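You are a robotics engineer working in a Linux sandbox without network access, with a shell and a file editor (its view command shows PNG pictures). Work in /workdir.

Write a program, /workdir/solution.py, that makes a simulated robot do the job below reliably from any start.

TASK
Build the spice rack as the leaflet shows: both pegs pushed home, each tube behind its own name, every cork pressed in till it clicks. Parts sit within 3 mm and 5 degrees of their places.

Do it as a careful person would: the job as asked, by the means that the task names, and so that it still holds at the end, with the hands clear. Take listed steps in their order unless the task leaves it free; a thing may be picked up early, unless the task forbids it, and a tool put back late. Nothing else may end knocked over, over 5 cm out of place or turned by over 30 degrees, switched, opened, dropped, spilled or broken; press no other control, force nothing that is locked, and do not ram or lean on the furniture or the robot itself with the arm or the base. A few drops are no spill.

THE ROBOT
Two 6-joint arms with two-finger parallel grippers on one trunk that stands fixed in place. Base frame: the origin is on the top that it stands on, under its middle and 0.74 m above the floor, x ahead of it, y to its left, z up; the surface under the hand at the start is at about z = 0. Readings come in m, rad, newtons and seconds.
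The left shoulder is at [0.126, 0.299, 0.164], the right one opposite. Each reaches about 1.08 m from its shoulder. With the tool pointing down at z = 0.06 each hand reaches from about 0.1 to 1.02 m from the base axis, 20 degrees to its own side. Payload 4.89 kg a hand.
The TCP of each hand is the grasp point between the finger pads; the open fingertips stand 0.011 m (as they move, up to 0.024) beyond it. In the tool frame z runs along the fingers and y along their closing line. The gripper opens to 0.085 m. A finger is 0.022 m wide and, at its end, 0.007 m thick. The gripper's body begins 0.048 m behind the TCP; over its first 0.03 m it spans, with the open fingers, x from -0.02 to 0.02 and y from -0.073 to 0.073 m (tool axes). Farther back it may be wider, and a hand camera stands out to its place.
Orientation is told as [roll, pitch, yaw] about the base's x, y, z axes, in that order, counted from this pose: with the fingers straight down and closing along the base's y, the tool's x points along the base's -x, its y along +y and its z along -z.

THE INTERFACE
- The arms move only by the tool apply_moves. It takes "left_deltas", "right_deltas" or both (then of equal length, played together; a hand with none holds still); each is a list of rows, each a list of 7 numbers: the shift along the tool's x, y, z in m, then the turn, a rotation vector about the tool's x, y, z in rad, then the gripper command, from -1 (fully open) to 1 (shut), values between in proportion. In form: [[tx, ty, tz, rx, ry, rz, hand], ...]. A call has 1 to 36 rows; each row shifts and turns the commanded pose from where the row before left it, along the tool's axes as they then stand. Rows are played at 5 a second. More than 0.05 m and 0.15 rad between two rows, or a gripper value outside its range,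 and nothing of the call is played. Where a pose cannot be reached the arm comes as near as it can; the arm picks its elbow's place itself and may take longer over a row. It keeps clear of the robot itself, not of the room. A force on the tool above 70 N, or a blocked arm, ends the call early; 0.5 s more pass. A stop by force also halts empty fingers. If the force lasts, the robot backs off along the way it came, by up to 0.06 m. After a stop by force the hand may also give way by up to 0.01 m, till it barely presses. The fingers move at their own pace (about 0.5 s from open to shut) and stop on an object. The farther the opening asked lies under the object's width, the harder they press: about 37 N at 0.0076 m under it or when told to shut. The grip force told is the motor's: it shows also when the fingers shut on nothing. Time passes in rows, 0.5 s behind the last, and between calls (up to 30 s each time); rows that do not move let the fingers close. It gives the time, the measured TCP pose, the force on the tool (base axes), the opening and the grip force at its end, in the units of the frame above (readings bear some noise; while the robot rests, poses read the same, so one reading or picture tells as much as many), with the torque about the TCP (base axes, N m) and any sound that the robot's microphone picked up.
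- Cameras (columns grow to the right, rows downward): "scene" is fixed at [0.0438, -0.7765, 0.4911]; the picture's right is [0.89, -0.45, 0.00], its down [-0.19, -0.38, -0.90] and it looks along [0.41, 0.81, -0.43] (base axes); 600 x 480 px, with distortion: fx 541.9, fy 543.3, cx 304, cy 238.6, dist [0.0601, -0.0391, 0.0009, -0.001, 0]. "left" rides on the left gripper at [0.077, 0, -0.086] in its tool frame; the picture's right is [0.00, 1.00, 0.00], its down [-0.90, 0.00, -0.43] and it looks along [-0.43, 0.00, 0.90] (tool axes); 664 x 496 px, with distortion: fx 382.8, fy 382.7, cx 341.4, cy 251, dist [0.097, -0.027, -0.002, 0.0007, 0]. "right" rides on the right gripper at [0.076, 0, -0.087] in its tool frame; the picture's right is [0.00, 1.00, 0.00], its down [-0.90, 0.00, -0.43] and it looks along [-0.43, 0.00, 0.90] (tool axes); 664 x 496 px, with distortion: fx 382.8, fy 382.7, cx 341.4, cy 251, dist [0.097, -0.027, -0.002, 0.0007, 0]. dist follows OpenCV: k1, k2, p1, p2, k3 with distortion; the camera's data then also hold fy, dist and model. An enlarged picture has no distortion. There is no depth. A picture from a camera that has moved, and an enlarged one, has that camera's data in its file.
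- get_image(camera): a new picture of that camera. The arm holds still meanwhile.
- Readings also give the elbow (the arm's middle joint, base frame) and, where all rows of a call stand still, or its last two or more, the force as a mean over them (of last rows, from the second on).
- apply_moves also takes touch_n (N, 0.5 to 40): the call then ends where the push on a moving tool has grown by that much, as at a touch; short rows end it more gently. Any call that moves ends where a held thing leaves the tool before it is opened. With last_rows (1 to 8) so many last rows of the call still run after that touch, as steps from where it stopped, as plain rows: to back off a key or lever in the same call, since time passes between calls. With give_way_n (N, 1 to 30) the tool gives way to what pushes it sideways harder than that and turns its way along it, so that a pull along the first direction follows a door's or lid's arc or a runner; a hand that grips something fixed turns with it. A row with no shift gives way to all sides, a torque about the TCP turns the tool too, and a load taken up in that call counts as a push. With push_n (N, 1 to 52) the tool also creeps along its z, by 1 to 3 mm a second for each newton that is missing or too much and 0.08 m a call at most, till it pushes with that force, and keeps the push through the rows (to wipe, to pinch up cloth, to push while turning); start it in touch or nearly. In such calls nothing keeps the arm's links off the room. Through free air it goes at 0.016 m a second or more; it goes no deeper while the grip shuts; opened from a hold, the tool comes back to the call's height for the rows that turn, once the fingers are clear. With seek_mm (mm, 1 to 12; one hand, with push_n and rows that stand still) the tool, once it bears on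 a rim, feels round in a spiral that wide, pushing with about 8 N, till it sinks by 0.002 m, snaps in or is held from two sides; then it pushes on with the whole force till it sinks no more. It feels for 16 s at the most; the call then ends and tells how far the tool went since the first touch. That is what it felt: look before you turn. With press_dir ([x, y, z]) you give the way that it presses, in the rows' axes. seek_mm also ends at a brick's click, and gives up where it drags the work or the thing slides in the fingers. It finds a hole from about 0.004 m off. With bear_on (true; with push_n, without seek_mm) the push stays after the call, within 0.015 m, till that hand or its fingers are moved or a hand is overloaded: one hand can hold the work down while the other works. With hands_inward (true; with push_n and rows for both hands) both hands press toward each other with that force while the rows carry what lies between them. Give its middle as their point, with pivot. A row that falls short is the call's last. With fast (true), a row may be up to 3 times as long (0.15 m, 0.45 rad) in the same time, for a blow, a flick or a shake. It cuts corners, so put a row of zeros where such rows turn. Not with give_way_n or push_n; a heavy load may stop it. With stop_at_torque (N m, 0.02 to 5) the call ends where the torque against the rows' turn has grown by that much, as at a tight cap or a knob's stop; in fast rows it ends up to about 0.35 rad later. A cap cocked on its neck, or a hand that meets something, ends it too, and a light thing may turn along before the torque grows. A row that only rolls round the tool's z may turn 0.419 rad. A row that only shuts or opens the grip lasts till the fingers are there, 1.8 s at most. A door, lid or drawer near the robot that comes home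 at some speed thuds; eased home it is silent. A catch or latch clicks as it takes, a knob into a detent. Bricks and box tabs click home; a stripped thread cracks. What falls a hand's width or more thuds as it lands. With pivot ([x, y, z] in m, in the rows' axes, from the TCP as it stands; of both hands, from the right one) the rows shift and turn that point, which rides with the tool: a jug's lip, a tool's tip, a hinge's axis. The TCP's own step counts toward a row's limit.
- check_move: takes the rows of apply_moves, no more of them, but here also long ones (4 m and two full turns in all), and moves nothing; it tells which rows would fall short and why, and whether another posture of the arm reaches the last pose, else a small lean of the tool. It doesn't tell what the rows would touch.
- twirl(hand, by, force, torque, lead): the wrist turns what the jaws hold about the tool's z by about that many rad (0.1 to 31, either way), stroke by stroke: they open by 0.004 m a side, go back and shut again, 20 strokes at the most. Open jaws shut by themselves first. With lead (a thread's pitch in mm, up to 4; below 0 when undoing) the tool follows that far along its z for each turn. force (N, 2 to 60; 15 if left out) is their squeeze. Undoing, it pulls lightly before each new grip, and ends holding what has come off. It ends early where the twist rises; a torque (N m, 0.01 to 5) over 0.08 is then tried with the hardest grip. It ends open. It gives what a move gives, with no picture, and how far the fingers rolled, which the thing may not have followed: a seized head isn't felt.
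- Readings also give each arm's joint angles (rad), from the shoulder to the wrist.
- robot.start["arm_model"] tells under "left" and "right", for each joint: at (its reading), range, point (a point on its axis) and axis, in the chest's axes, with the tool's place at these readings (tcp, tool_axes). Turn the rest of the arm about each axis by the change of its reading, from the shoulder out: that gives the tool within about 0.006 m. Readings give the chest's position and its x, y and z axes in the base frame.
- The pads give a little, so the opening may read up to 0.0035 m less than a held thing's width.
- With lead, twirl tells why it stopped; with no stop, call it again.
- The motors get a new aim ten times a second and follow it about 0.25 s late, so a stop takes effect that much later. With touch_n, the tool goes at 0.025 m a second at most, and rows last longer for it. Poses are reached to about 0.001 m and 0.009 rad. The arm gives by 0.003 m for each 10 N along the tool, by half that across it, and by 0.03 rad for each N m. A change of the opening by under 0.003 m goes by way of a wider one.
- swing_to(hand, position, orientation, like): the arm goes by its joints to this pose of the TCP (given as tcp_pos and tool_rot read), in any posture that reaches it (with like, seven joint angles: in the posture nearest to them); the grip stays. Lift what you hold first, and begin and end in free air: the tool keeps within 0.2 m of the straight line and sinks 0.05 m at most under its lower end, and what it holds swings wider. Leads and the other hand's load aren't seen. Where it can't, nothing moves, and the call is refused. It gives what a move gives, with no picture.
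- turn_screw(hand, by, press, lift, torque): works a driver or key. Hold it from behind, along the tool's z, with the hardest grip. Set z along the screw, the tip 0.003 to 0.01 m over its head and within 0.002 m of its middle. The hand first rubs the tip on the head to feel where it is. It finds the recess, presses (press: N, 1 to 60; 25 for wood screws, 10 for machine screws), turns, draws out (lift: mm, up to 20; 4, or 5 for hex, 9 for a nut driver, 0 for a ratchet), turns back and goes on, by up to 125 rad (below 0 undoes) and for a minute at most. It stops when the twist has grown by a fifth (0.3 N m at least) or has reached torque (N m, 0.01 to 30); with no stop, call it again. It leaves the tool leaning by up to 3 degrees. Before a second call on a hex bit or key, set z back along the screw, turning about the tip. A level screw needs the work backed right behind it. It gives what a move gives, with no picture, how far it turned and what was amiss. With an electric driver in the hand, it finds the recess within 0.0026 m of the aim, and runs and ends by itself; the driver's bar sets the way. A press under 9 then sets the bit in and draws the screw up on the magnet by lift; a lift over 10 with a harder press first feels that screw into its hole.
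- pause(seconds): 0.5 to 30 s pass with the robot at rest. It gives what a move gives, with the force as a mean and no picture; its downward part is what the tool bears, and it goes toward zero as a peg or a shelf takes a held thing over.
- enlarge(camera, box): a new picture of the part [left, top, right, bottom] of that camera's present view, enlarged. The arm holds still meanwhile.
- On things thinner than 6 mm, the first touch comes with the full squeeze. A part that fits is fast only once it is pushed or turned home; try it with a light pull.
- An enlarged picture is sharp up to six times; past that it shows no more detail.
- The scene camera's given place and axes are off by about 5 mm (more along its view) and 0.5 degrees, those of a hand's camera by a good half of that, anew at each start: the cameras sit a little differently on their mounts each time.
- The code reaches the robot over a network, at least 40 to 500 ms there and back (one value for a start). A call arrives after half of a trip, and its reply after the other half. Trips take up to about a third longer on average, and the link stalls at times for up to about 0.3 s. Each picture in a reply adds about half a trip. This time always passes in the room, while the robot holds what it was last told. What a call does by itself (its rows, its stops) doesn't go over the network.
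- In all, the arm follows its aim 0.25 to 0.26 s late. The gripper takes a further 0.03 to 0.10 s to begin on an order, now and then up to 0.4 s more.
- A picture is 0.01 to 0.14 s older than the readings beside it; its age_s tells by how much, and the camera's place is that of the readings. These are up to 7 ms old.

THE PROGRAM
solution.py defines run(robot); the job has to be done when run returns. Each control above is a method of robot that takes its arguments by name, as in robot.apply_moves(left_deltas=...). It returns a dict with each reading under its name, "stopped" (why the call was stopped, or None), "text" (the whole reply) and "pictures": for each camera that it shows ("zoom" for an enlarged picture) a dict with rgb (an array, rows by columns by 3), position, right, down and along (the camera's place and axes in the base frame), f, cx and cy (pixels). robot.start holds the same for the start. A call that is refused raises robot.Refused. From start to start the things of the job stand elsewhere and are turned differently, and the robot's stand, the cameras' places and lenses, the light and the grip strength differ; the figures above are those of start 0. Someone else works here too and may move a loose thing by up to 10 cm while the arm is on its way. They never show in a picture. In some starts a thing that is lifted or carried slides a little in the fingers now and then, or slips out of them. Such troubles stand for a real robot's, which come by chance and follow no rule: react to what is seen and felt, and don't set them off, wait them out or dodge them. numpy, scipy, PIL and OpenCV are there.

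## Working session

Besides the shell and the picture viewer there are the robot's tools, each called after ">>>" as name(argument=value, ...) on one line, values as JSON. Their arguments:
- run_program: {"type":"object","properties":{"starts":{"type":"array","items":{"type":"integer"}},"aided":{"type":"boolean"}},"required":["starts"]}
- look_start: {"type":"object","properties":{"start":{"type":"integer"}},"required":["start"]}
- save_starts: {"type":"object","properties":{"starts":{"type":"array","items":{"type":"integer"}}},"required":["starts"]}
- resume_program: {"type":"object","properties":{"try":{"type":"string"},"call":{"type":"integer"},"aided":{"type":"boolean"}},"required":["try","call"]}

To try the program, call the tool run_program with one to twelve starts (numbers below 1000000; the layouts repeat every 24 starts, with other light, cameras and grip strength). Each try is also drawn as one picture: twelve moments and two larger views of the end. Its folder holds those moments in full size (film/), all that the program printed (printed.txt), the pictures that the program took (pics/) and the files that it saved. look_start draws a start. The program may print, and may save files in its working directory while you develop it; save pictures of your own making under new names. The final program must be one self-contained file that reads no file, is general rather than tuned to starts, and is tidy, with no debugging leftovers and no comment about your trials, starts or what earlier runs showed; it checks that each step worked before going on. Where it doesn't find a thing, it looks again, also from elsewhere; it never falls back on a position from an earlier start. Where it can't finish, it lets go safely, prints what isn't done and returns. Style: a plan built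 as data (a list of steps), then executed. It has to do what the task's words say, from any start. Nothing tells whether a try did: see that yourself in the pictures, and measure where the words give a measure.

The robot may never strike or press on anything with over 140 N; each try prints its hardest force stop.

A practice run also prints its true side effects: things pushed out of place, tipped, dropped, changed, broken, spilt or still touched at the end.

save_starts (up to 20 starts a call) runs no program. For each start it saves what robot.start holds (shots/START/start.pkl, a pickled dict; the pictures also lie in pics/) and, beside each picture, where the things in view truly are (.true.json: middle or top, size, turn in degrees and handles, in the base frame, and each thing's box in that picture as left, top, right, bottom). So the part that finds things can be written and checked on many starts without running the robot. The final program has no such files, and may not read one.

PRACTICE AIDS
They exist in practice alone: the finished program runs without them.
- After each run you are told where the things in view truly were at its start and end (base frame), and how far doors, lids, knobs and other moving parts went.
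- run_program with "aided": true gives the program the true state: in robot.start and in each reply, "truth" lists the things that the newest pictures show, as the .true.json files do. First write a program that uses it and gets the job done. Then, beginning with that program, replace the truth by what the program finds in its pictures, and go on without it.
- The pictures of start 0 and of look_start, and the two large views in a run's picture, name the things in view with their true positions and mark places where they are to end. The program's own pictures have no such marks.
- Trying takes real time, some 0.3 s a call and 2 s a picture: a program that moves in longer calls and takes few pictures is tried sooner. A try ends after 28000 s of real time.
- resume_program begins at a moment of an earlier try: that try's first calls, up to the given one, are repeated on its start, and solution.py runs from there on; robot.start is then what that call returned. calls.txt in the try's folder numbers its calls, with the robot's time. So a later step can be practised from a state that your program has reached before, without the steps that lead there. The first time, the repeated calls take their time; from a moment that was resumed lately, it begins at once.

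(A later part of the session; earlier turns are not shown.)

```bash
cd /workdir; cat src/c1_edges.py src/c2_search.py
```

```text
# ---------------------------------------------------------------- pictures and edge fitting

def grain_of(tone):
    """Cosine and sine of twice the angle of the edge's normal at each pixel; 0 off edges."""
    smooth = cv2.GaussianBlur(tone, (0, 0), 1.0)
    slope = np.gradient(smooth, axis=1) + 1j * np.gradient(smooth, axis=0)
    grain = (slope ** 2).sum(axis=2) / ((np.abs(slope) ** 2).sum(axis=2) + 0.02 ** 2)
    return np.dstack([grain.real, grain.imag]).astype(np.float32)


class View:
    """One picture of a hand camera, with what is needed to compare a model with it."""

    def __init__(self, picture, arm, robot_spheres):
        self.arm, self.lens = arm, picture
        self.given = pose(picture["position"], np.c_[picture["right"], picture["down"], picture["along"]])
        self.rgb = picture["rgb"].astype(np.float32)
        self.size = np.array(self.rgb.shape[1::-1])
        red, green, blue = np.moveaxis(np.log(self.rgb + 12), 2, 0)
        self.tone = np.dstack([(red + green + blue) / 3, red - blue, green - (red + blue) / 2])
        self.grain = grain_of(self.tone)
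        self.robot_depth = self.depth_of(robot_spheres)

    @property
    def T(self):
        return self.given @ pose(self.arm.mount[:3], turn(self.arm.mount[3:]))

    @property
    def eye(self):
        return self.T[:3, 3]

    @cached_property
    def table_tone(self):
        points = np.mgrid[0.05:0.7:0.01, -0.48:0.58:0.01, 0:1].reshape(3, -1).T
        return np.median(sample(self.tone, self.project(points[self.shows(points)])), axis=0)

    def depth_of(self, spheres):
        """Distance to the nearest sphere along the ray of every fourth pixel."""
        lens = self.lens
        matrix = np.array([[lens["f"], 0, lens["cx"]], [0, lens["fy"], lens["cy"]], [0, 0, 1]])
        pixels = np.dstack(np.meshgrid(*(np.arange(2.0, n + 2, 4) for n in self.size)))
        rays = cv2.undistortPoints(pixels.reshape(-1, 1, 2), matrix, np.array(lens["dist"]))[:, 0]
        rays = np.c_[rays, np.ones(len(rays))]
        rays /= norm(rays)[:, None]
        depth = np.full(len(rays), 9.0)
        for centre, radius in zip(place(inv(self.given), spheres[:, :3]), spheres[:, 3]):
            if norm(centre) > radius + 0.02:
                along = rays @ centre
                hit = (along > 0) & (centre @ centre - along ** 2 < radius ** 2)
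                depth[hit] = np.minimum(depth[hit], along[hit])
        return cv2.erode(depth.reshape(pixels.shape[:2]), np.ones((3, 3)))

    def project(self, points):
        lens, T = self.lens, self.T
        d = (points - T[:3, 3]) @ T[:3, :3]
        x, y = (np.clip(d[..., i] / np.maximum(d[..., 2], 1e-6), -1.4, 1.4) for i in (0, 1))
        k1, k2, p1, p2, k3 = lens["dist"]
        r2 = np.minimum(x * x + y * y, 1.5)
        scale = 1 + r2 * (k1 + r2 * (k2 + r2 * k3))
        return np.stack([lens["f"] * (x * scale + 2 * p1 * x * y + p2 * (r2 + 2 * x * x)) + lens["cx"],
                         lens["fy"] * (y * scale + p1 * (r2 + 2 * y * y) + 2 * p2 * x * y) + lens["cy"]], -1)

    def shows(self, points):
        """Which points are in the picture and not behind the robot."""
        uv = self.project(points)
        u, v = np.moveaxis(np.clip(uv, 0, self.size - 1).astype(int) // 4, -1, 0)
        framed = ((uv > 5) & (uv < self.size - 6)).all(axis=-1)
        return framed & (norm(points - self.eye) < self.robot_depth[v, u])

    def pixels_per_metre(self, point):
        return self.lens["f"] / norm(point - self.eye)


def sample(image, uv):
    rows = uv.reshape(len(uv), -1, 2).astype(np.float32)
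    found = cv2.remap(image, rows, None, cv2.INTER_LINEAR)
    return found.reshape(uv.shape[:-1] + image.shape[2:])


def hidden(things, eye, points):
    """Which points lie behind one of the things."""
    blocked = np.zeros(len(points), bool)
    for thing in things:
        start = place(inv(thing.T), eye)
        ray = place(inv(thing.T), points) - start + 1e-9
        for s in SOLIDS[thing.kind]:
            o, half = start - s[:3], s[3:6] + [s[6], s[6], 0] - 0.3 * MM
            a, b = (-half - o) / ray, (half - o) / ray
            near, far = np.minimum(a, b).max(axis=1), np.maximum(a, b).min(axis=1)
            if s[6]:
                speed = (ray[:, :2] ** 2).sum(axis=1)
                middle = -ray[:, :2] @ o[:2] / speed
                chord = np.sqrt(np.maximum(middle ** 2 - (o[:2] @ o[:2] - half[0] ** 2) / speed, 0))
                near, far = np.maximum(near, middle - chord), np.minimum(far, middle + chord)
            blocked |= (near < far) & (near < 1) & (far > 0)
    return blocked


def visible_edges(thing, view, around):
    """The thing's edge points (own frame) that the view shows, their pixels and normals."""
    edges = outline(thing.kind, place(inv(thing.T), view.eye))
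    points = place(thing.T, edges[:, :3])
    keep = view.shows(points)
    keep[keep] = ~hidden([t for t in around if t is not thing] + [thing], view.eye, points[keep])
    uv = view.project(points[keep])
    along = view.project(place(thing.T, edges[keep, :3] + 0.1 * MM * edges[keep, 3:])) - uv
    return edges[keep, :3], uv, along[:, ::-1] * [1, -1] / (norm(along)[:, None] + 1e-12)


def agreement(grain, uv, normals):
    """From -1 to 1: how well edges at these pixels run as the normals say."""
    doubled = np.c_[normals[:, 0] ** 2 - normals[:, 1] ** 2, 2 * normals[:, 0] * normals[:, 1]]
    return (sample(grain, uv) * doubled).sum(axis=-1)


def support(thing, views, around):
    """How well the views bear the thing out; about 0 where there is nothing."""
    marks = [np.zeros(8)]
    for view in views:
        _, uv, normals = visible_edges(thing, view, around)
        if len(uv):
            marks.append(agreement(view.grain, uv, normals))
    return float(np.concatenate(marks).mean())


def sweep(thing, views, freedom, around):
    """Moves the thing to the best pose on a grid over the first three rows of its freedom."""
    sights = [(view, *visible_edges(thing, view, around)) for view in views]
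    sights = [sight for sight in sights if len(sight[1]) > 8]
    if not sights:
        return
    grain = max(1.2 * MM, 1.4 / max(sight[0].pixels_per_metre(thing.middle) for sight in sights))
    arms = outline(thing.kind, UP)[:, :3] @ thing.T[:3, :3].T
    reach = [norm(row[:3] + np.cross(row[3:], arms)).max() for row in freedom[:3]]
    axes = [np.linspace(-1, 1, 2 * min(int(r / grain), 12) + 1) * (r > grain) for r in reach]
    grid = np.stack(np.meshgrid(*axes), axis=-1).reshape(-1, len(axes))
    steps = grid @ freedom[:3]
    turns = turn(steps[:, 3:]) @ thing.T[:3, :3]
    total, count = 0, 0
    for view, local, _, normals in sights:
        some = slice(None, None, len(local) * len(sights) // 400 + 1)
        points = np.einsum("nij,kj->nki", turns, local[some]) + (thing.T[:3, 3] + steps[:, :3])[:, None]
        blurred = cv2.GaussianBlur(view.grain, (0, 0), 0.6 * grain * view.pixels_per_metre(thing.middle))
        total = total + agreement(blurred, view.project(points), normals[some]).sum(axis=1)
        count += points.shape[1]
    thing.T = nudged(thing.T, steps[np.argmax(total / count - 0.02 * (grid ** 2).sum(axis=1))])


@dataclass
class Matches:
    """Edge points of a thing (own frame), and the pixels at which a view shows those edges."""
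    thing: Thing
    view: View
    points: np.ndarray
    pixels: np.ndarray
    normals: np.ndarray  # metres per pixel
    weights: np.ndarray

    def misses(self):
        return ((self.view.project(place(self.thing.T, self.points)) - self.pixels) * self.normals).sum(axis=1)


def matches(thing, view, around, reach):
    """For each visible edge point, the nearest clear edge along its normal in the picture."""
    local, uv, normals = visible_edges(thing, view, around)
    if len(uv) < 8:
        return []
    scale = view.pixels_per_metre(thing.middle)
    reach = max(1.5, reach * scale)
    offsets = np.arange(-reach - 2, reach + 2.01, 0.25)
    aside = normals[:, None, None, ::-1] * [1, -1] * np.linspace(-1.5, 1.5, 4)[:, None]
    colours = sample(view.rgb, uv[:, None, None] + normals[:, None, None] * offsets[:, None, None] + aside)
    colours = colours.mean(axis=2)
    slope = 4 * norm(gaussian_filter1d(colours, 3, axis=1, order=1)) / (colours.mean(axis=(1, 2))[:, None] + 20)
    peak = (slope > np.roll(slope, 1, axis=1)) & (slope >= np.roll(slope, -1, axis=1))
    peak &= np.abs(offsets) <= reach
    best = np.argmax(np.sqrt(slope) * peak * np.exp(-0.8 * (offsets / reach) ** 2), axis=1)
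    strength = (slope * peak)[np.arange(len(best)), best]
    good = strength > 0.02
    pixels = uv + normals * offsets[best, None]
    return [Matches(thing, view, local[good], pixels[good], normals[good] / scale, np.minimum(strength[good] / 0.12, 1))]


def least_squares(found, apply, size, tolerance):
    """Calls apply(x) with the x (prior: within 1) that lays the edges on their matches."""
    x = np.zeros(size)

    def misses(x):
        apply(x)
        return np.concatenate([match.misses() for match in found])

    for _ in range(4 if found else 0):
        miss = misses(x)
        slope = np.array([misses(x + 1e-3 * e) - miss for e in np.eye(size)]) / 1e-3
        weight = np.concatenate([match.weights for match in found]) / (1 + (miss / tolerance) ** 2) / MM ** 2
        x = x - np.linalg.solve(slope * weight @ slope.T + np.eye(size), slope * weight @ miss + x)
    apply(x)


def fit(thing, views, freedom, around=()):
    """Moves the thing, within the rows of its freedom, onto its edges; returns its support."""
    around = [t for t in around if norm(t.middle - thing.middle) < 0.4]
    sweep(thing, views, freedom, around)
    for reach in (2 * MM, 1.2 * MM, 0.8 * MM):
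        found, start = [match for view in views for match in matches(thing, view, around, reach)], thing.T
        least_squares(found, lambda x: setattr(thing, "T", nudged(start, x @ freedom)), len(freedom), reach / 3)
    return support(thing, views, around)


def sliding(distance, angle):
    """The freedom of a thing that lies on the table."""
    return np.diag([distance, distance, 0, 0, 0, angle])[[0, 1, 5]]


def calibrate(arm, plinth, views):
    """Finds how the arm's camera sits, and the plinth with it, from views all round the plinth."""
    found, spread = [], np.repeat([5 * MM, 0.01], 3)
    for view in views:
        seen = Thing("plinth", plinth.T)
        if fit(seen, [view], sliding(0.014, 0.04)) > FOUND:
            found += [replace(match, thing=plinth) for match in matches(seen, view, [], 1.5 * MM)]
    for reach in (6 * MM, 1.5 * MM, 0.8 * MM):
        start, mount = plinth.T, arm.mount

        def apply(x):
            plinth.T, arm.mount = nudged(start, x[:3] @ sliding(0.02, 0.05)), mount + x[3:] * spread

        least_squares(found, apply, 9, reach / 3)
        found = [match for view in views for match in matches(plinth, view, [], 1.2 * MM)]
    return sum(support(plinth, [view], []) > 0.65 for view in views) >= 3


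# ---------------------------------------------------------------- searching the table

FOUND = 0.45
CELL = 2.5 * MM


def tipped(height, x=0.0, y=0.0):
    return pose((0, 0, height * MM), turn(np.radians((x, y, 0))))


# Ways to rest on the table: the pose, the range of its turn, and the heights at which it is sought.
RESTS = {
    "plinth": [(tipped(0), (0, 360), (24,))],
    "leaflet": [(tipped(4, x=60), (-120, -60), (4,))],
    "holder": [(tipped(0), (0, 180), (26,))],
    "rail": [(tipped(0), (0, 180), (12,))],
    "block": [(tipped(0), (0, 180), (20,))],
    "upright": [(tipped(0), (0, 180), (45, 85)), (tipped(22, x=90), (0, 360), (30,)),
                (tipped(9, y=90), (0, 360), (16,))],
    "peg": [(tipped(8), (0, 360), (11,))],
    "cork": [(tipped(0), (0, 1), (22,))],
}
NOT_WOOD = ("plinth", "leaflet")
SLOTS = [(27 * i, 29 if i % 2 == 0 else -29) for i in range(-3, 4)]


def silhouette(view, things):
    mask = np.zeros(view.rgb.shape[:2], np.uint8)
    corners = np.array([(x, y, z) for x in (-1, 1) for y in (-1, 1) for z in (-1, 1)])
    for thing in things:
        for s in SOLIDS[thing.kind]:
            points = s[:3] + corners * (s[3:6] + MM)
            if s[6]:
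                points = (points[:2, None] + circle((0, 0, 0), s[6] / MM)[:, :3]).reshape(-1, 3)
            points = np.linspace(points[:, None], points[None, ::len(points) // 8], 5).reshape(-1, 3)
            cv2.fillConvexPoly(mask, cv2.convexHull(view.project(place(thing.T, points)).astype(np.int32)), 1)
    return mask


def layer(kind, views, masks, grid):
    """A level cut through all views: how wooden it is, or for other stuff how its edges run."""
    lowest, total, count = 1, 0, 0
    for view, mask in zip(views, masks):
        uv = view.project(grid)
        shown = (view.shows(grid) & (sample(mask, uv) == 0))[..., None]
        tone = sample(view.tone, uv) - view.table_tone
        value = grain_of(tone) if kind in NOT_WOOD else np.clip(tone[..., 1:2] / 0.35, 0, 1)
        lowest, total, count = np.minimum(lowest, np.where(shown, value, 1)), total + value * shown, count + shown
    mean = total / np.maximum(count, 1)
    return mean if kind in NOT_WOOD else (mean + lowest * (count > 0)) / 2


def pattern(kind, T, z, cells):
    """What the layer at height z holds around a thing of this kind at pose T."""
    if kind in NOT_WOOD:
        edges = fixed_edges(kind)
        points, along = place(T, edges[:, :3]), edges[:, 3:] @ T[:3, :3].T
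        level = np.abs(points[:, 2] - z) < 2 * MM
        doubled = np.c_[along[:, 0] ** 2 - along[:, 1] ** 2, -2 * along[:, 0] * along[:, 1]]
        kernel = np.zeros((2 * cells + 1, 2 * cells + 1, 2))
        np.add.at(kernel, tuple(np.round(points[level, :2] / CELL).astype(int).T + cells), doubled[level])
        return kernel / level.sum()
    span = np.arange(-cells, cells + 1) * CELL
    away = distance_from(SOLIDS[kind], place(inv(T), np.stack(np.meshgrid(span, span, z, indexing="ij"), -1)))
    inside, rim = away < 1.3 * MM, (away > 3 * MM) & (away < 9 * MM)
    return inside / inside.sum() - rim / rim.sum()


def candidates(kind, views, known, low, high, count):
    """Poses at which the layers look most like the kind."""
    masks = [silhouette(view, known) for view in views]
    xs, ys = (np.arange(a, b, CELL) for a, b in zip(low, high))
    radius = norm(fixed_edges(kind)[:, :3]).max()
    poses = []
    for rest, (first, last), heights in RESTS[kind]:
        grids = [np.stack(np.meshgrid(xs, ys, z * MM, indexing="ij"), -1)[:, :, 0] for z in heights]
        layers = np.dstack([layer(kind, views, masks, grid) for grid in grids]).astype(np.float32)
        peaks = []
        for yaw in np.arange(np.radians(first), np.radians(last), min(0.26, 8 * MM / radius)):
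            kernels = np.dstack([pattern(kind, flat(yaw=yaw) @ rest, z * MM, int(radius / CELL) + 5)
                                 for z in heights])
            score = sum(cv2.filter2D(layers[..., i], -1, kernels[..., i], borderType=cv2.BORDER_CONSTANT)
                        for i in range(layers.shape[2])) / len(heights)
            tops = np.argwhere((score > 0.12) & (score == cv2.dilate(score, np.ones((7, 7)))))
            peaks += [(score[i, j], xs[i], ys[j], yaw) for i, j in tops]
        chosen = []
        for peak in sorted(peaks, reverse=True):
            if len(chosen) < count and not any(np.hypot(peak[1] - p[1], peak[2] - p[2]) < 0.015
                                               and np.cos(peak[3] - p[3]) > 0.7 for p in chosen):
                chosen.append(peak)
        poses += [flat(x, y, 0, yaw) @ rest for _, x, y, yaw in chosen]
    return poses


def overlaps(thing, others):
    points = np.vstack([place(thing.T, 0.85 * fixed_edges(thing.kind)[:, :3]
                              + 0.15 * place(inv(thing.T), thing.middle)), thing.middle])
    return (distance_to(others, points) == 0).mean() > 0.1


def search(kind, count, views, known, low, high):
    """Up to count things of a kind that lie between low and high and are not among the known."""
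    radius = norm(fixed_edges(kind)[:, :2]).max()
    freedom = sliding(0.02, 0.03) if kind == "leaflet" else sliding(0.008, min(0.45, 0.012 / radius))
    rated = []
    for T in candidates(kind, views, known, low, high, count + 4):
        thing = Thing(kind, T)
        rated.append((fit(thing, views, freedom, known), thing))
    found = []
    for score, thing in sorted(rated, key=lambda pair: -pair[0]):
        if len(found) < count and score > FOUND and not overlaps(thing, known + found):
            found.append(thing)
    return found


def tubes_in(holder, views, known):
    """The tubes that stand in the holder, whichever way round it is."""
    ways = [[Thing("tube", holder.T @ flat(yaw=yaw) @ flat(x * MM, y * MM, 8 * MM)) for x, y in SLOTS]
            for yaw in (0, np.pi)]
    tubes = max(ways, key=lambda way: sum(support(tube, views, known + way) for tube in way))
    tubes = [tube for tube in tubes if distance_to([t for t in known if t.kind == "tube"], tube.middle) > 0]
    return [tube for tube in tubes if fit(tube, views, sliding(0.003, 0)[:2], known + tubes) > FOUND]


def border(views, known, axis, near, far):
    """Where the table ends along an axis: the first long straight edge from near to far."""
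    across = np.arange(0.1, 0.72, 0.01) if axis else np.arange(-0.5, 0.6, 0.015)
    for at in np.arange(near, far, np.sign(far - near) * 2 * MM):
        points = np.insert(np.c_[across, 0 * across], axis, at, axis=1)
        marks = [np.zeros(10)]
        for view in views:
            shown = points[view.shows(points) & ~hidden(known, view.eye, points)]
            if len(shown):
                uv = view.project(shown)
                along = view.project(shown + MM * np.eye(3)[1 - axis]) - uv
                marks.append(agreement(view.grain, uv, along[:, ::-1] * [1, -1] / norm(along)[:, None]))
        if np.concatenate(marks).mean() > 0.6:
            return at
    return None


def colour(thing, points, normals, views, around):
    """The chroma of the thing's surface at these points, against that of the table."""
    points, normals = place(thing.T, points), normals @ thing.T[:3, :3].T
    tones, weights = [np.zeros((1, 2))], [[1e-6]]
    for view in views:
        facing = ((view.eye - points) * normals).sum(axis=1) / norm(view.eye - points)
        good = (facing > 0.1) & view.shows(points) & ~hidden(around, view.eye, points)
        if good.any():
            uv = view.project(points[good])
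            tones.append((sample(view.tone, uv) - view.table_tone)[:, 1:])
            weights.append(facing[good] ** 2 * np.where(sample(view.rgb, uv).max(axis=1) < 245, 1, 0.02))
    chroma = np.average(np.vstack(tones), axis=0, weights=np.concatenate(weights))
    return chroma / (norm(chroma) + 0.15)


def patch_colours(plinth, views, around):
    spots = np.array([(x, y, 0) for x in (-10, 0, 10) for y in (-2, 2)])
    return np.array([colour(plinth, (centre + spots) * MM, UP + 0 * spots, views, around) for centre, _ in PATCHES])


def tube_colour(tube, views, around):
    rings = np.vstack([circle((0, 0, z), 12.3) for z in (28, 54, 101, 104)])
    return colour(tube, rings[:, :3], np.cross(rings[:, 3:], UP), views, around)
```

```bash
cd /workdir; cat src/d_arm.py src/e_plan.py
```

```text
# ---------------------------------------------------------------- moving an arm

MARGINS = (0.025, 0.012, 0.005)
LEVELS = (0.14, 0.2, 0.26, 0.32, 0.38, 0.46)
CAMERA = pose((0.0765, 0, -0.0865), turn((0, -0.445, 0)) @ turn((0, 0, np.pi / 2)))  # in the tool frame
DETOURS = [((x, 0, z), twist) for x, z in ((0, 0), (0.06, 0.03), (-0.06, 0.03), (0.14, 0.06), (-0.14, 0.06))
           for twist in (0, 0.5, -0.5)]


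def aimed(eye, target, yaw):
    """The tool pose that has its camera at the eye, looking at the target."""
    along = (target - eye) / norm(target - eye)
    right = np.cross([np.cos(yaw), np.sin(yaw), 0], along)
    right /= norm(right)
    return pose(eye, np.c_[right, np.cross(along, right), along]) @ inv(CAMERA)


def straight(A, B, count):
    step = difference(B, A)
    return np.array([nudged(A, step * t) for t in np.linspace(0, 1, count + 1)[1:]])


def paced(poses):
    """Rows along a finely sampled leg, starting and ending slowly."""
    steps = np.array([difference(b, a) for a, b in zip(poses, poses[1:])])
    effort = np.maximum(norm(steps[:, :3]) / 0.042, norm(steps[:, 3:]) / 0.125)
    effort = np.r_[0, np.cumsum(effort + 1e-9)]
    count = int(np.ceil(effort[-1])) + 2
    speed = np.minimum(1, 0.35 * np.minimum(np.arange(count) + 1, count - np.arange(count)))
    at = np.interp(np.cumsum(speed) / speed.sum() * effort[-1], effort, np.arange(len(poses)))
    index = np.minimum(at.astype(int), len(steps) - 1)
    return [nudged(poses[i], steps[i] * (a - i)) for i, a in zip(index, at)]


class Arm:
    """One arm with its gripper and camera. Every move starts from the measured pose."""

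    def __init__(self, cell, hand):
        self.cell, self.hand = cell, hand
        self.gap = OPEN
        self.load = None
        self.hold = None  # the pose of the load in the tool frame
        self.origin = None  # and the pose at which it was taken
        self.mount = np.zeros(6)  # how the camera sits off its given place

    def read(self, name):
        return np.array(self.cell.reply[f"{self.hand}_{name}"])

    @property
    def T(self):
        return pose(self.read("tcp_pos"), Rotation.from_euler("xyz", self.read("tool_rot")).as_matrix()) @ DOWN

    @property
    def q(self):
        return inverse(self.hand, self.T)[0]

    @property
    def other(self):
        return next(arm for arm in self.cell.arms if arm is not self)

    @property
    def overlap(self):
        """How far the load reaches in between the fingers."""
        return fingertip(self.read("finger_gap")) - place(self.hold, fixed_edges(self.load.kind)[:, :3])[:, 2].min()

    def riders(self):
        """Spheres of the gripper and its load, in the tool frame, with room for the load to slide."""
        balls = gripper_spheres(self.read("finger_gap"))
        if self.load is None:
            return balls
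        load = LOAD_SPHERES[self.load.kind]
        slid = [place(shifted(self.hold, slide * UP), load[:, :3]) for slide in (0, 0.6 * self.overlap)]
        return np.vstack([balls] + [np.c_[centres, load[:, 3]] for centres in slid])

    def spheres(self, q):
        centres, radii = arm_spheres(self.hand, q, gripper_spheres(self.read("finger_gap")))
        return np.vstack([np.c_[centres[0], radii], FEET[self.hand]])

    def room(self, poses, riders, ignore=(), other_q=PARKED):
        ignore = [*ignore, self.load]
        return self.cell.table.room(self.hand, inverse(self.hand, poses), riders, self.other.spheres(other_q), ignore)

    def crowding(self, moves, riders, ignore=()):
        """For each list of poses, how tight it is there; infinite where the arm cannot go."""
        shape = np.shape(moves)[:2] + (-1,)
        things, robot = (gaps.reshape(shape).min(axis=1) for gaps in self.room(moves, riders, ignore))
        tight = np.exp(-things / 0.006).sum(axis=1) / 20 + np.exp(-np.maximum(robot, 0) / 0.015).sum(axis=1) / 5
        elbow = inverse(self.hand, moves)[:, 2].reshape(shape[:2]).min(axis=1)
        tight += 3 * np.maximum(0, 1 - elbow)  # an outstretched arm is inexact
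        return np.where((things.min(axis=1) > 1.5 * MM) & (robot.min(axis=1) > 2 * MM), tight, np.inf)

    def play(self, poses, still=0, **options):
        """Plays poses as rows and returns why the arm stopped early, or None."""
        command = 1 - 2 * self.gap / OPEN
        rows = []
        for A, B in zip([self.T] + list(poses), poses):
            D = inv(A) @ B
            rows.append([*D[:3, 3], *Rotation.from_matrix(D[:3, :3]).as_rotvec(), command])
        rows = np.array(rows + [[0.0] * 6 + [command]] * still)
        for chunk in np.array_split(rows, -(-len(rows) // 36)):
            reply = self.cell.move(**{self.hand + "_deltas": chunk.tolist()}, **options)
            if self.load and self.read("finger_gap") < 4 * MM:
                lost = self.let_go(0.03)
                self.cell.table.forget(lost)
                raise Trouble(f"the {lost.kind} slipped out of the fingers")
            if "out of reach" in reply["text"]:
                raise Trouble(f"the {self.hand} arm fell short of a pose")
            if reply["stopped"]:
                return reply["stopped"]
        return None

    def grip(self, gap):
        self.gap = gap
        self.play([], still=1)

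    def let_go(self, gap):
        thing, self.load = self.load, None
        thing.T = self.T @ self.hold
        self.grip(gap)
        return thing

    def glide(self, goal):
        """A straight move through free air."""
        stopped = self.play(paced([self.T, goal]), still=1)
        if stopped:
            raise Trouble(stopped)

    def aim(self, goal):
        """Takes up what error a move to the goal has left."""
        for _ in range(4):
            miss = difference(goal, self.T)
            if norm(miss[:3]) < 0.3 * MM and norm(miss[3:]) < 0.003:
                break
            self.play([nudged(self.T, 0.7 * miss)], still=1)

    def feel(self, goal, force=5, pace=5 * MM):
        """Moves slowly toward the goal, and tells whether a touch ended the move."""
        step = difference(goal, self.T)
        count = int(max(norm(step[:3]) / pace, norm(step[3:]) / 0.05)) + 1
        return self.play(straight(self.T, goal, count), touch_n=force) is not None

    def route(self, goal):
        """Legs to the goal that keep clear of everything: up, across by the joints, and down."""
        riders, other_q, dice = self.riders(), self.other.q, self.cell.dice
        near, robot = self.room([self.T, goal], riders, other_q=other_q)
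        from_robot = np.clip(robot.min(axis=0) - 2 * MM, -0.03, 0)

        def clear(leg, need):
            things, robot = self.room(leg, riders, other_q=other_q)
            return (things >= need).all() and (robot >= from_robot).all()

        def lifts(T, room):
            heights = [0] + [level - T[2, 3] for level in LEVELS if level > T[2, 3] + 0.01]
            legs = [[T, *straight(T, raised(T, height), 12)] for height in heights]
            return [leg for leg in legs if clear(leg, np.minimum(room - 2 * MM, MARGINS[-1]))]

        def across(A, B):
            qa, qb = inverse(self.hand, [A, B])
            count = int(np.nan_to_num(np.abs(qb - qa).max()) / 0.03) + 2
            return forward(self.hand, np.linspace(qa, qb, count))[0]

        ups, downs = lifts(self.T, near[0]), lifts(goal, near[1])
        for margin in MARGINS:
            need = np.minimum(margin, near.min(axis=0) - 2 * MM)
            if margin > MARGINS[-1]:
                need[WRIST:] = margin
            pairs = list(product(*([leg for leg in legs if clear(leg[-1], need)] for legs in (ups, downs))))
            for up, down in sorted(pairs, key=lambda pair: pair[0][-1][2, 3] ** 2 + pair[1][-1][2, 3] ** 2):
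                if clear(across(up[-1], down[-1]), need):
                    return [up, across(up[-1], down[-1]), down[::-1]]
            for _ in range(80 if pairs else 0):
                up, down = pairs[dice.integers(len(pairs))]
                via = flat(*dice.uniform((0.25, -0.3, 0.2, -np.pi), (0.6, 0.3, 0.55, np.pi))) @ DOWN
                legs = [across(up[-1], via), across(via, down[-1])]
                if all(clear(leg, need) for leg in legs):
                    return [up, *legs, down[::-1]]
        raise Trouble(f"no clear way for the {self.hand} arm")

    def travel(self, goal):
        legs = [leg for leg in self.route(goal) if norm(difference(leg[0], leg[-1])) > MM]
        stopped = self.play([T for leg in legs for T in paced(leg)], still=1)
        if stopped:
            raise Trouble(stopped)

    def park(self):
        if np.abs(self.q - PARKED).max() > 0.05:
            self.travel(forward(self.hand, PARKED)[0][0])

    def look(self):
        picture = self.cell.robot.get_image(camera=self.hand)["pictures"][self.hand]
        return View(picture, self, np.vstack([TRUNK] + [arm.spheres(arm.q) for arm in self.cell.arms]))

    def look_from(self, eye, target, yaw):
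        """A view of the target from as near to the eye point and yaw as the arm gets."""
        self.other.park()
        for shift, twist in DETOURS:
            goal = aimed(np.add(eye, shift), target, yaw + twist)
            if np.isfinite(self.crowding([[goal, raised(goal, -0.02)]], self.riders())):
                self.travel(goal)
                return self.look()
        raise Trouble(f"the {self.hand} camera cannot be brought over that place")


# ---------------------------------------------------------------- the plan

@dataclass(frozen=True, eq=False)
class Step:
    """Builds one part in: it is put at a seat that is given in the frame of another part."""
    name: str
    kind: str
    onto: str
    seat: np.ndarray


PLAN = [
    *(Step(f"upright {n}", "upright", "plinth", flat(x * MM, ROW * MM, 10 * MM)) for n, x in enumerate(ENDS, 1)),
    Step("rail", "rail", "plinth", flat(0, ROW * MM, 76 * MM)),
    *(Step(f"peg {n}", "peg", f"upright {n}", flat(0, -14 * MM, 84.5 * MM)) for n in (1, 2)),
    *(Step(f"tube {n}", "tube", "rail", flat(x * MM, 0, -62 * MM)) for n, x in enumerate(POCKETS, 1)),
    *(Step(f"cork {n}", "cork", f"tube {n}", flat(0, 0, 118 * MM)) for n in range(1, 8)),
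]


@dataclass(frozen=True)
class Handling:
    """How a kind of part is gripped and put in. Lengths are in mm, in the part's frame."""
    grips: list  # point, closing axis, width, and how far the fingertips pass the point
    spins: int  # turns about its z at which it looks the same
    hovers: list  # from its seat to places where the camera sees that seat
    entry: tuple  # from its seat to where the way in begins
    caught: float  # this near to its seat it stays in when let go
    push: tuple  # where the shut fingertips push it home
    force: float = 6  # newtons, at which the way in ends
    release: float = -1.5  # how far short of its seat the hand aims to let go


X, Y = np.eye(3)[:2]
HANDLING = {
    "upright": Handling([((0, 0, 65), X, 18, 14), ((0, 0, 50), Y, 44, 8)], spins=2, hovers=[(0, 0, 60)],
                        entry=(0, 0, 18), caught=7, push=(0, 0, 101)),
    "rail": Handling([((0, 0, 7), Y, 44, 4)], spins=2, hovers=[(0, 70, 70), (0, -90, 70)],
                     entry=(0, 0, 39), caught=20, push=(20, 0, 14)),
    "peg": Handling([((0, -23, 0), X, 16, 5.5), ((0, -23, 0), -X, 16, 5.5)], spins=1,
                    hovers=[(0, 37, 55), (0, 10, 75)], entry=(0, -43, 0), caught=22, push=(0, -43, -4),
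                    force=3, release=14),  # a gripped peg would jam if it went all the way
    "tube": Handling([((0, 0, 105), Y, 24.4, 18)], spins=24, hovers=[(0, 0, 120)],
                     entry=(0, 0, 80), caught=5, push=(0, 0, 130)),
    "cork": Handling([((0, 0, 18.5), Y, 26.3, 8)], spins=24, hovers=[(0, 0, 55)],
                     entry=(0, 0, 16), caught=7, push=(0, 0, 25), force=15),
}
LEANS = (0, 8, -8, 15, -15, 30, -30, 45, -45, 90, -90)
STAND_OFF = 0.06


@dataclass(eq=False)
class Seat:
    """Where a thing is to go; entry and hovers are shifts from there, as in Handling."""
    T: np.ndarray
    entry: np.ndarray
    hovers: list

    @property
    def out(self):
        return self.entry / norm(self.entry)


@dataclass(eq=False)
class Grasp:
    """A way to bring a thing to its seat."""
    cost: float
    arm: Arm
    thing: Thing
    hold: np.ndarray  # the thing's pose in the tool frame
    width: float
    opening: float
    spin: np.ndarray  # how the thing is turned in its seat, where it looks the same
    hover: int


@cache
def holds(kind):
    """Holds of a kind as (cost, pose in the tool frame, width, opening), the plainest first."""
    found = []
    for rank, (point, across, width, depth) in enumerate(HANDLING[kind].grips):
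        for lean, shallower, slack in product(np.radians(LEANS), (0, 4, 9), (16, 7)):
            if shallower <= 11 * np.sin(abs(lean)) + 2:
                z = turn(lean * across) @ -UP
                tcp = np.array(point) * MM + z * ((depth - shallower) * MM - fingertip(width * MM))
                cost = 0.7 * rank + min(4 * abs(lean), 3) + shallower / 4 + (slack < 10)
                found.append((cost, inv(pose(tcp, np.c_[np.cross(across, z), across, z])), width * MM,
                              (width + slack) * MM))
    return sorted(found, key=lambda hold: hold[0])


def backed(tool, distance):
    return tool @ pose((0, 0, -distance))


def seat_of(step, table):
    T, handling = table.named(step.onto).T @ step.seat, HANDLING[step.kind]
    return Seat(T, T[:3, :3] @ handling.entry * MM, np.array(handling.hovers) @ T[:3, :3].T * MM)


def resting_place(T):
    return Seat(T, 0.025 * UP, [0.06 * UP])


def best_grasp(arms, things, seat):
    """The arm, thing and hold that bring one of the things to the seat most easily, or None."""
    kind = things[0].kind
    spins = np.array([flat(yaw=yaw) for yaw in np.linspace(0, 2 * np.pi, HANDLING[kind].spins, endpoint=False)])
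    best = None

    def from_above(tools):
        return (tools[:, 2, 2] < -0.6) & (np.abs(tools[:, 2, 1]) < 0.1)

    for (plain, hold, width, opening), arm in product(holds(kind), arms):
        plain += 0.5 * (np.abs(arm.other.q - PARKED).max() > 0.05)
        fingers, puts = gripper_spheres(opening), seat.T @ spins @ inv(hold)
        if best and plain > best.cost or not from_above(puts).any():
            continue
        putting = np.array([arm.crowding([[T, backed(T, STAND_OFF), shifted(T, seat.entry), shifted(T, hover)]
                                          for T in puts], fingers, things) for hover in seat.hovers])
        putting[:, ~from_above(puts)] = np.inf
        for thing in things if np.isfinite(putting).any() else []:
            takes = thing.T @ spins @ inv(hold)
            if not from_above(takes).any():
                continue
            taking = arm.crowding([[T, backed(T, STAND_OFF / 2), backed(T, STAND_OFF), raised(T, 0.05)]
                                   for T in takes], fingers, [thing])
            taking[~from_above(takes)] = np.inf
            roll, seat_roll = (np.nan_to_num(inverse(arm.hand, tools)[:, 5]) for tools in (takes, puts))
            costs = plain + thing.failures[arm.hand] + taking[:, None] + putting.min(axis=0)
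            costs += 0.05 * (np.abs(roll[:, None] - seat_roll) + np.abs(roll[:, None]) + np.abs(seat_roll))
            if kind == "tube":  # its label is to face the way that the plinth's names do
                costs += 1 - np.eye(len(spins))
            i, j = np.unravel_index(np.argmin(costs), costs.shape)
            if costs[i, j] < (best.cost if best else np.inf):
                best = Grasp(costs[i, j], arm, thing, hold @ inv(spins[i]), width, opening,
                             spins[j] @ inv(spins[i]), int(np.argmin(putting[:, j])))
    return best


def best_push(arms, thing, seat, reach):
    """The arm and tool pose with which shut fingertips push the thing home from that far out."""
    tips = place(seat.T, np.array(HANDLING[thing.kind].push) * MM)
    yaws = heading(seat.T) + np.radians([90, 270] if thing.kind == "peg" else [0, 90, 180, 270])
    tools = [flat(*tips + fingertip(0) * UP, yaw) @ DOWN for yaw in yaws]
    starts = [shifted(tool, reach * seat.out) for tool in tools]
    moves = [[tool, start, backed(start, STAND_OFF)] for tool, start in zip(tools, starts)]
    costs = np.array([arm.crowding(moves, gripper_spheres(0), [thing])
                      + [0.1 * norm(difference(tool, arm.T) * [5, 5, 5, 1, 1, 1]) for tool in tools] for arm in arms])
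    i, j = np.unravel_index(np.argmin(costs), costs.shape)
    if np.isinf(costs[i, j]):
        raise Trouble(f"no room to push the {thing.kind} home")
    return arms[i], tools[j]


def free_places(table, thing):
    """Poses at which the thing could be set down, in a mixed order, the roomy ones first."""
    others = [t for t in table.things if t is not thing]
    spots = np.mgrid[0.24:0.5:0.02, -0.36:0.4:0.02, 0:1].reshape(3, -1).T
    room = np.minimum(distance_to(others, spots), 0.08) - 0.1 * norm(spots - (0.35, -0.05, 0))
    for _ in range(4):
        spot = spots[np.argmax(room)]
        room[norm(spots - spot) < 0.1] = -1
        for (rest, _, _), yaw in product(RESTS.get(thing.kind, []), np.radians([0, 90, 180, 270, 45, 135, 225, 315])):
            T = flat(yaw=yaw) @ rest
            T = shifted(T, (spot - Thing(thing.kind, T).middle) * [1, 1, 0])
            if distance_to(others, place(T, fixed_edges(thing.kind)[:, :3])).min() > 0.012:
                yield T


def halfway(arms, table, things, seat):
    """A grasp and a resting place from which a thing that cannot go to its seat directly can."""
    for thing in things:
        for T in free_places(table, thing):
            grasp = best_grasp(arms, [thing], resting_place(T))
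            if grasp:
                now, thing.T = thing.T, T @ grasp.spin
                onward, thing.T = best_grasp(arms, [thing], seat), now
                if onward:
                    return grasp, resting_place(T)
    raise Trouble(f"no way to grip the {things[0].kind} and bring it to its seat")
```

```bash
cd /workdir; cat src/f_cell.py
```

```text
# ---------------------------------------------------------------- carrying the plan out

STOCK = {"leaflet": 1, "rail": 1, "block": 1, "holder": 1, "tube": 7, "upright": 2, "peg": 2, "cork": 7}
SURVEY = {  # where each camera stands, half a metre up, and the point of the table that it looks at
    "left": [((0.47, 0.36), (0.52, 0.42)), ((0.28, 0.28), (0.3, 0.36)),
             ((0.48, 0.08), (0.54, 0.06)), ((0.22, 0.05), (0.2, 0.0))],
    "right": [((0.24, -0.16), (0.22, -0.32)), ((0.49, -0.22), (0.54, -0.38)),
              ((0.47, -0.08), (0.48, -0.14)), ((0.3, -0.02), (0.3, 0.02))],
}
ATTEMPTS = 6


def well_seen(thing, views, around):
    return sum(len(visible_edges(thing, view, around)[0]) for view in views) > 0.4 * len(fixed_edges(thing.kind))


def leaning(distance, angle):
    """The freedom of a part that stands in a socket."""
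    return np.diag([0, 0, 0, angle, angle, 0])[3:5].tolist() + np.diag([distance] * 2 + [0] * 4)[:2].tolist()


def lying_freedom(thing, distance):
    """How a thing on the table may be off: shifted, and turned by about as much at its ends."""
    radius = norm(fixed_edges(thing.kind)[:, :3] @ thing.T[:2, :3].T).max()
    round_side_up = thing.kind in ("tube", "cork") and abs(thing.T[2, 2]) > 0.9
    return sliding(distance, 0 if round_side_up else min(0.4, distance / radius))


class Cell:
    """The robot at its table."""

    def __init__(self, robot):
        self.robot, self.reply = robot, robot.start
        self.table, self.dice = Table(), np.random.default_rng(0)
        self.arms = [Arm(self, hand) for hand in HANDS]
        self.busy = self.arms[0]  # the arm that works on the present step
        self.colours = None  # of the plinth's patches, in the order of its pockets
        self.clicked = False

    def move(self, **arguments):
        self.reply = self.robot.apply_moves(**arguments)
        self.clicked |= "snap" in self.reply["text"]
        return self.reply

    # ---- finding things

    def survey(self, again=0):
        """Views of the whole table; each further survey takes them from other sides."""
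        views = []
        for arm in self.arms[::-1]:
            for eye, target in SURVEY[arm.hand]:
                shift = self.dice.uniform(-0.06, 0.06, 3) * (again > 0)
                with suppress(Trouble):
                    views.append(arm.look_from(np.r_[eye, 0.5] + shift, np.r_[target, 0], 0.9 * np.sin(2 * again)))
        return views

    def circle_over(self, arm, point, height, yaws):
        views = []
        for yaw in yaws:
            out = np.array([np.cos(yaw), np.sin(yaw), 0])
            centre = np.array([*point[:2], 0])
            with suppress(Trouble):
                views.append(arm.look_from(centre - 0.06 * out + height * UP, centre + 0.03 * out, yaw))
        return views

    def set_up(self):
        """Finds the plinth, calibrates both cameras on it, and then finds all else."""
        table = self.table
        for arm in self.arms:
            arm.glide(raised(arm.T, 0.42 - arm.T[2, 3]))
        for again in range(3):
            views = self.survey(again)
            own = {arm: [view for view in views if view.arm is arm] for arm in self.arms}
            found = [(support(plinth, own[arm], []), plinth) for arm in self.arms
                     for plinth in search("plinth", 1, own[arm], [], table.low, table.high)]
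            if not found:
                continue
            plinth = max(found, key=lambda pair: pair[0])[1]
            for arm, side in zip(self.arms, (0.6, -0.6)):
                own[arm] += self.circle_over(arm, plinth.middle, 0.33, side + np.array([-1.9, -0.6, 0.6, 1.9]))
            if all(calibrate(arm, plinth, [v for v in own[arm] if well_seen(plinth, [v], [])]) for arm in self.arms):
                break
        else:
            raise Trouble("the plinth was not found")
        views = sum(own.values(), [])
        plinth.name, plinth.built = "plinth", True
        table.things = [plinth] + search("leaflet", 1, views, [plinth], table.low, table.high)
        table.high = np.array([border(views, table.things, 0, 0.66, 0.9) or table.high[0],
                               border(views, table.things, 1, 0.52, 0.9) or table.high[1]])
        table.low[1] = border(views, table.things, 1, -0.44, -0.8) or table.low[1]
        self.colours = patch_colours(plinth, views, table.things)
        self.take_stock(views)

    def take_stock(self, views):
        """Drops from the model what the views show to be gone, and seeks all that is missing."""
        table = self.table
        for thing in [t for t in table.things if not t.built and well_seen(t, views, table.things)]:
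            if fit(thing, views, lying_freedom(thing, 0.004), table.things) < FOUND:
                table.forget(thing)
        if well_seen(table.anchor, views, table.things) and not self.follow_rack(views):
            for plinth in search("plinth", 1, views, [t for t in table.things if not t.built], table.low, table.high):
                table.move_rack(table.named("plinth"), plinth.T)
        for kind, count in STOCK.items():
            missing = count - len(table.all(kind))
            if missing and kind == "tube":
                self.find_tubes(views)
            elif missing:
                table.things += search(kind, missing, views, table.things, table.low, table.high)
        table.last_seen = None

    def find_tubes(self, views):
        """Adds the missing tubes, each named after the patch on the plinth that has its colour."""
        table = self.table
        wanted = [n for n in range(7) if table.named(f"tube {n + 1}") is None]
        tubes = [tube for holder in table.all("holder") for tube in tubes_in(holder, views, table.things)]
        if not tubes:
            return
        colours = [tube_colour(tube, views, table.things + tubes) for tube in tubes]
        unlike = cdist(colours, self.colours[wanted], "sqeuclidean")
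        for i, j in zip(*linear_sum_assignment(unlike)):
            if unlike[i, j] < 0.5:
                tubes[i].name = f"tube {wanted[j] + 1}"
                table.things.append(tubes[i])

    def follow_rack(self, views):
        """Measures where the rack stands now; tells whether it was found."""
        anchor = self.table.anchor
        before = anchor.T
        found = fit(anchor, views, sliding(0.006, 0.025), self.table.things) > FOUND
        now, anchor.T = anchor.T, before
        if found:
            self.table.move_rack(anchor, now)
        return found

    def stands_out(self, step, views):
        """How far the step's part is seen to stand out of its seat, or None if it is not in it."""
        self.follow_rack(views)
        seat, others = seat_of(step, self.table), [t for t in self.table.things if t.name != step.name]
        freedom = np.array([np.r_[0.004 * seat.out, 0, 0, 0], *leaning(0.001, 0.02)])
        guesses = [Thing(step.kind, shifted(seat.T, out * MM * seat.out))
                   for out in range(0, HANDLING[step.kind].caught + 4, 7)]
        scores = [fit(guess, views, freedom, others) for guess in guesses]
        return difference(guesses[np.argmax(scores)].T, seat.T)[:3] @ seat.out if max(scores) > FOUND else None

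    def seek(self, step):
        """Looks again, first near by and then all over, till a part for the step is known."""
        table = self.table
        for again in range(4):
            if table.last_seen is not None:
                views = self.circle_over(self.arms[int(table.last_seen[1] > 0)], table.last_seen, 0.45, (-1.2, 0, 1.2))
            elif table.parts_for(step):
                return
            else:
                views = self.survey(again + 1)
            self.take_stock(views)
            if not table.parts_for(step) and self.stands_out(step, views) is not None:
                table.things.append(Thing(step.kind, seat_of(step, table).T, step.name, built=True))
        if not table.parts_for(step):
            raise LookupError(f"no part for {step.name} was found")

    # ---- taking and putting

    def pick(self, grasp):
        arm, thing, table = grasp.arm, grasp.thing, self.table
        arm.other.park()
        arm.gap = grasp.opening
        for _ in range(3):
            before = thing.T
            arm.travel(backed(thing.T @ inv(grasp.hold), STAND_OFF))
            if fit(thing, [arm.look()], lying_freedom(thing, 0.008), table.things) < FOUND:
                table.forget(thing)
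                raise Trouble(f"the {thing.kind} is not where it was")
            if norm(difference(thing.T, before) * [1, 1, 1, 0.05, 0.05, 0.05]) < 5 * MM:
                break
        tool = thing.T @ inv(grasp.hold)
        if np.isinf(arm.crowding([[tool, backed(tool, STAND_OFF / 2)]], arm.riders(), [thing])):
            raise Trouble(f"no room to grip the {thing.kind} that way")
        arm.glide(backed(tool, STAND_OFF - 5 * MM))
        if arm.feel(tool):
            table.forget(thing)
            raise Trouble(f"the fingers met something on their way to the {thing.kind}")
        arm.grip(0)
        if abs(arm.read("finger_gap") - grasp.width) > 3.5 * MM:
            arm.grip(grasp.opening)
            table.forget(thing)
            raise Trouble(f"the fingers did not shut on the {thing.kind}")
        off = difference(inv(arm.T) @ thing.T, grasp.hold)
        arm.load, arm.origin = thing, thing.T
        arm.hold = nudged(grasp.hold, off * [1, 0, 1, 0, 1, 0])  # the fingers centre and square what they grip
        if arm.feel(raised(arm.T, 0.03), 20):
            raise Trouble(f"the {thing.kind} does not come free")

    def measure_hold(self, arm, view):
        """Measures how the load sits in the fingers, where it may have slid or swung."""
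        load, tool = arm.load, arm.T
        others, T = [t for t in self.table.things if t is not load], tool @ arm.hold
        x, y, z = tool[:3, :3].T
        lever = T[:3, 3] - place(tool, (0, 0, 0.015))
        freedom = np.array([0.15 * np.r_[np.cross(y, lever), y], np.r_[0.005 * z, 0, 0, 0],
                            np.r_[0.003 * x, 0, 0, 0], np.r_[0.001 * y, 0, 0, 0]])
        guesses = [Thing(load.kind, T)]
        scores = [fit(guesses[0], [view], freedom[2:], others) + 0.05]
        for slide in np.arange(0, arm.overlap, 0.008):
            guesses.append(Thing(load.kind, raised(T, -slide)))
            scores.append(fit(guesses[-1], [view], freedom, others))
        if max(scores) < FOUND:
            raise Trouble(f"the {load.kind} is not seen as it should be in the fingers")
        load.T = guesses[np.argmax(scores)].T
        arm.hold = inv(tool) @ load.T

    def measure_seat(self, step, view):
        table = self.table
        if not self.follow_rack([view]):
            table.last_seen = table.anchor.middle
            raise Trouble("the rack is not where it was")
        base = table.named(step.onto)
        if base is not table.anchor and base.kind != "plinth":
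            if fit(base, [view], np.array(leaning(0.001, 0.03)), table.things) < FOUND:
                raise Trouble(f"{base.name} is not seen in its place")

    def lead_in(self, arm, goal, seat, force, release):
        """Brings the tool from above to the goal by way of the entry; returns how far it fell short."""
        start, end = shifted(goal, seat.entry), shifted(goal, release * MM * seat.out)
        if np.isinf(arm.crowding([[start, end]], gripper_spheres(arm.read("finger_gap") + 7 * MM))):
            raise Trouble(f"no room to put the {arm.load.kind} in that way")
        arm.glide(raised(start, max(0, arm.T[2, 3] - start[2, 3])))
        if not arm.feel(start):
            arm.aim(start)
            arm.feel(end, force, pace=2.5 * MM)
        return difference(arm.T, goal)[:3] @ seat.out

    def set_down(self, arm, T, opening):
        """Puts the load down on the table, or back into the holder, at pose T."""
        spot = resting_place(T)
        arm.travel(shifted(T @ inv(arm.hold), spot.hovers[0]))
        with suppress(Trouble):
            self.measure_hold(arm, arm.look())
        self.lead_in(arm, T @ inv(arm.hold), spot, force=3, release=-1.5)
        arm.let_go(opening).T = T
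        arm.glide(backed(arm.T, STAND_OFF))

    def put_in(self, grasp, step):
        """Brings the load into its seat and lets go; tells whether it was felt to be home."""
        arm, thing, table, handling = grasp.arm, grasp.thing, self.table, HANDLING[step.kind]
        for _ in range(3):
            seat = seat_of(step, table)
            arm.travel(shifted(seat.T @ grasp.spin @ inv(arm.hold), seat.hovers[grasp.hover]))
            view = arm.look()
            self.measure_hold(arm, view)
            self.measure_seat(step, view)
            seat, self.clicked = seat_of(step, table), False
            short = self.lead_in(arm, seat.T @ grasp.spin @ inv(arm.hold), seat, handling.force, handling.release)
            if self.clicked or short < handling.caught * MM:
                arm.let_go(grasp.opening)
                thing.T, thing.name, thing.built = seat.T, step.name, True
                arm.glide(backed(arm.T, STAND_OFF))
                return self.clicked if step.kind == "cork" else short < 1.5 * MM
            print(f"{step.name}: stopped {short / MM:.0f} mm short of its seat")
            arm.feel(shifted(arm.T, max(0, 1.1 * norm(seat.entry) - short) * seat.out), 10)
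        raise Trouble("it does not go in")

    def push_home(self, step, out):
        """Pushes a part that stands out of its seat with shut fingers; tells whether it got home."""
        thing, seat, reach = self.table.named(step.name), seat_of(step, self.table), max(out, 0) + 6 * MM
        arm, tool = best_push(self.arms, thing, seat, reach)
        if arm is not self.busy:
            arm.other.park()
        self.busy, arm.gap = arm, 0
        start = shifted(tool, reach * seat.out)
        arm.travel(backed(start, STAND_OFF))
        if not arm.feel(start):
            arm.feel(shifted(tool, -1.5 * MM * seat.out), 1.5 * HANDLING[step.kind].force, pace=1.5 * MM)
        short = difference(arm.T, tool)[:3] @ seat.out
        arm.glide(shifted(arm.T, 6 * MM * seat.out))
        arm.gap = 0.05
        arm.glide(backed(arm.T, STAND_OFF))
        return short < 1.5 * MM

    def bring(self, step):
        """Fetches a part for the step and puts it in; tells whether it was felt to be home."""
        for _ in range(3):
            parts, seat = self.table.parts_for(step), seat_of(step, self.table)
            grasp, spot = best_grasp(self.arms, parts, seat), None
            if grasp is None:
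                grasp, spot = halfway(self.arms, self.table, parts, seat)
            self.busy = grasp.arm
            grasp.thing.failures[grasp.arm.hand] += 0.7
            self.pick(grasp)
            if spot is None:
                return self.put_in(grasp, step)
            self.set_down(grasp.arm, spot.T @ grasp.spin, grasp.opening)
        raise Trouble(f"the {step.kind} could not be turned the right way")

    def check(self, step):
        """Looks, from elsewhere too if need be, how far the step's part stands out of its seat."""
        thing = self.table.named(step.name)
        out = self.stands_out(step, [self.busy.look()])
        if out is None:
            out = self.stands_out(step, self.circle_over(self.busy, thing.middle, 0.36, (-1.2, 0, 1.2)))
        if out is None:
            self.table.forget(thing)
            raise Trouble("it is not in its seat")
        return out

    def build(self, step):
        self.seek(step)
        home = not self.table.parts_for(step)[0].built and self.bring(step)
        for _ in range(3):
            out = self.check(step)
            if home and out < 2.5 * MM:
                return
            home = self.push_home(step, out)
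        raise Trouble("it does not go home")

    def make_safe(self):
        """Puts down what a hand holds, and lifts that hand clear."""
        arm = self.busy
        spots = [arm.origin, *free_places(self.table, arm.load)] if arm.load else []
        for T in spots:
            if arm.load:
                with suppress(Trouble):
                    self.set_down(arm, T, arm.read("finger_gap") + 8 * MM)
        with suppress(Trouble):
            arm.glide(raised(arm.T, np.clip(0.22 - arm.T[2, 3], 0, 0.08)))

    def carry_out(self, step):
        """Tries a step anew after each trouble; tells whether it was done."""
        for _ in range(ATTEMPTS):
            try:
                self.build(step)
                return True
            except Trouble as trouble:
                print(f"{step.name}: {trouble}")
                self.make_safe()
        return False


def run(robot):
    cell, left = Cell(robot), list(PLAN)
    try:
        cell.set_up()
        for step in PLAN:
            if cell.carry_out(step):
                left.remove(step)
            elif not any(part.built for part in cell.table.parts_for(step)):
                break
    except (Trouble, LookupError, robot.Refused) as trouble:
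        print("Stopped:", trouble)
        cell.make_safe()
    for arm in cell.arms:
        with suppress(Trouble):
            arm.park()
    print("Not done: " + ", ".join(step.name for step in left) if left else "The rack is built.")
```

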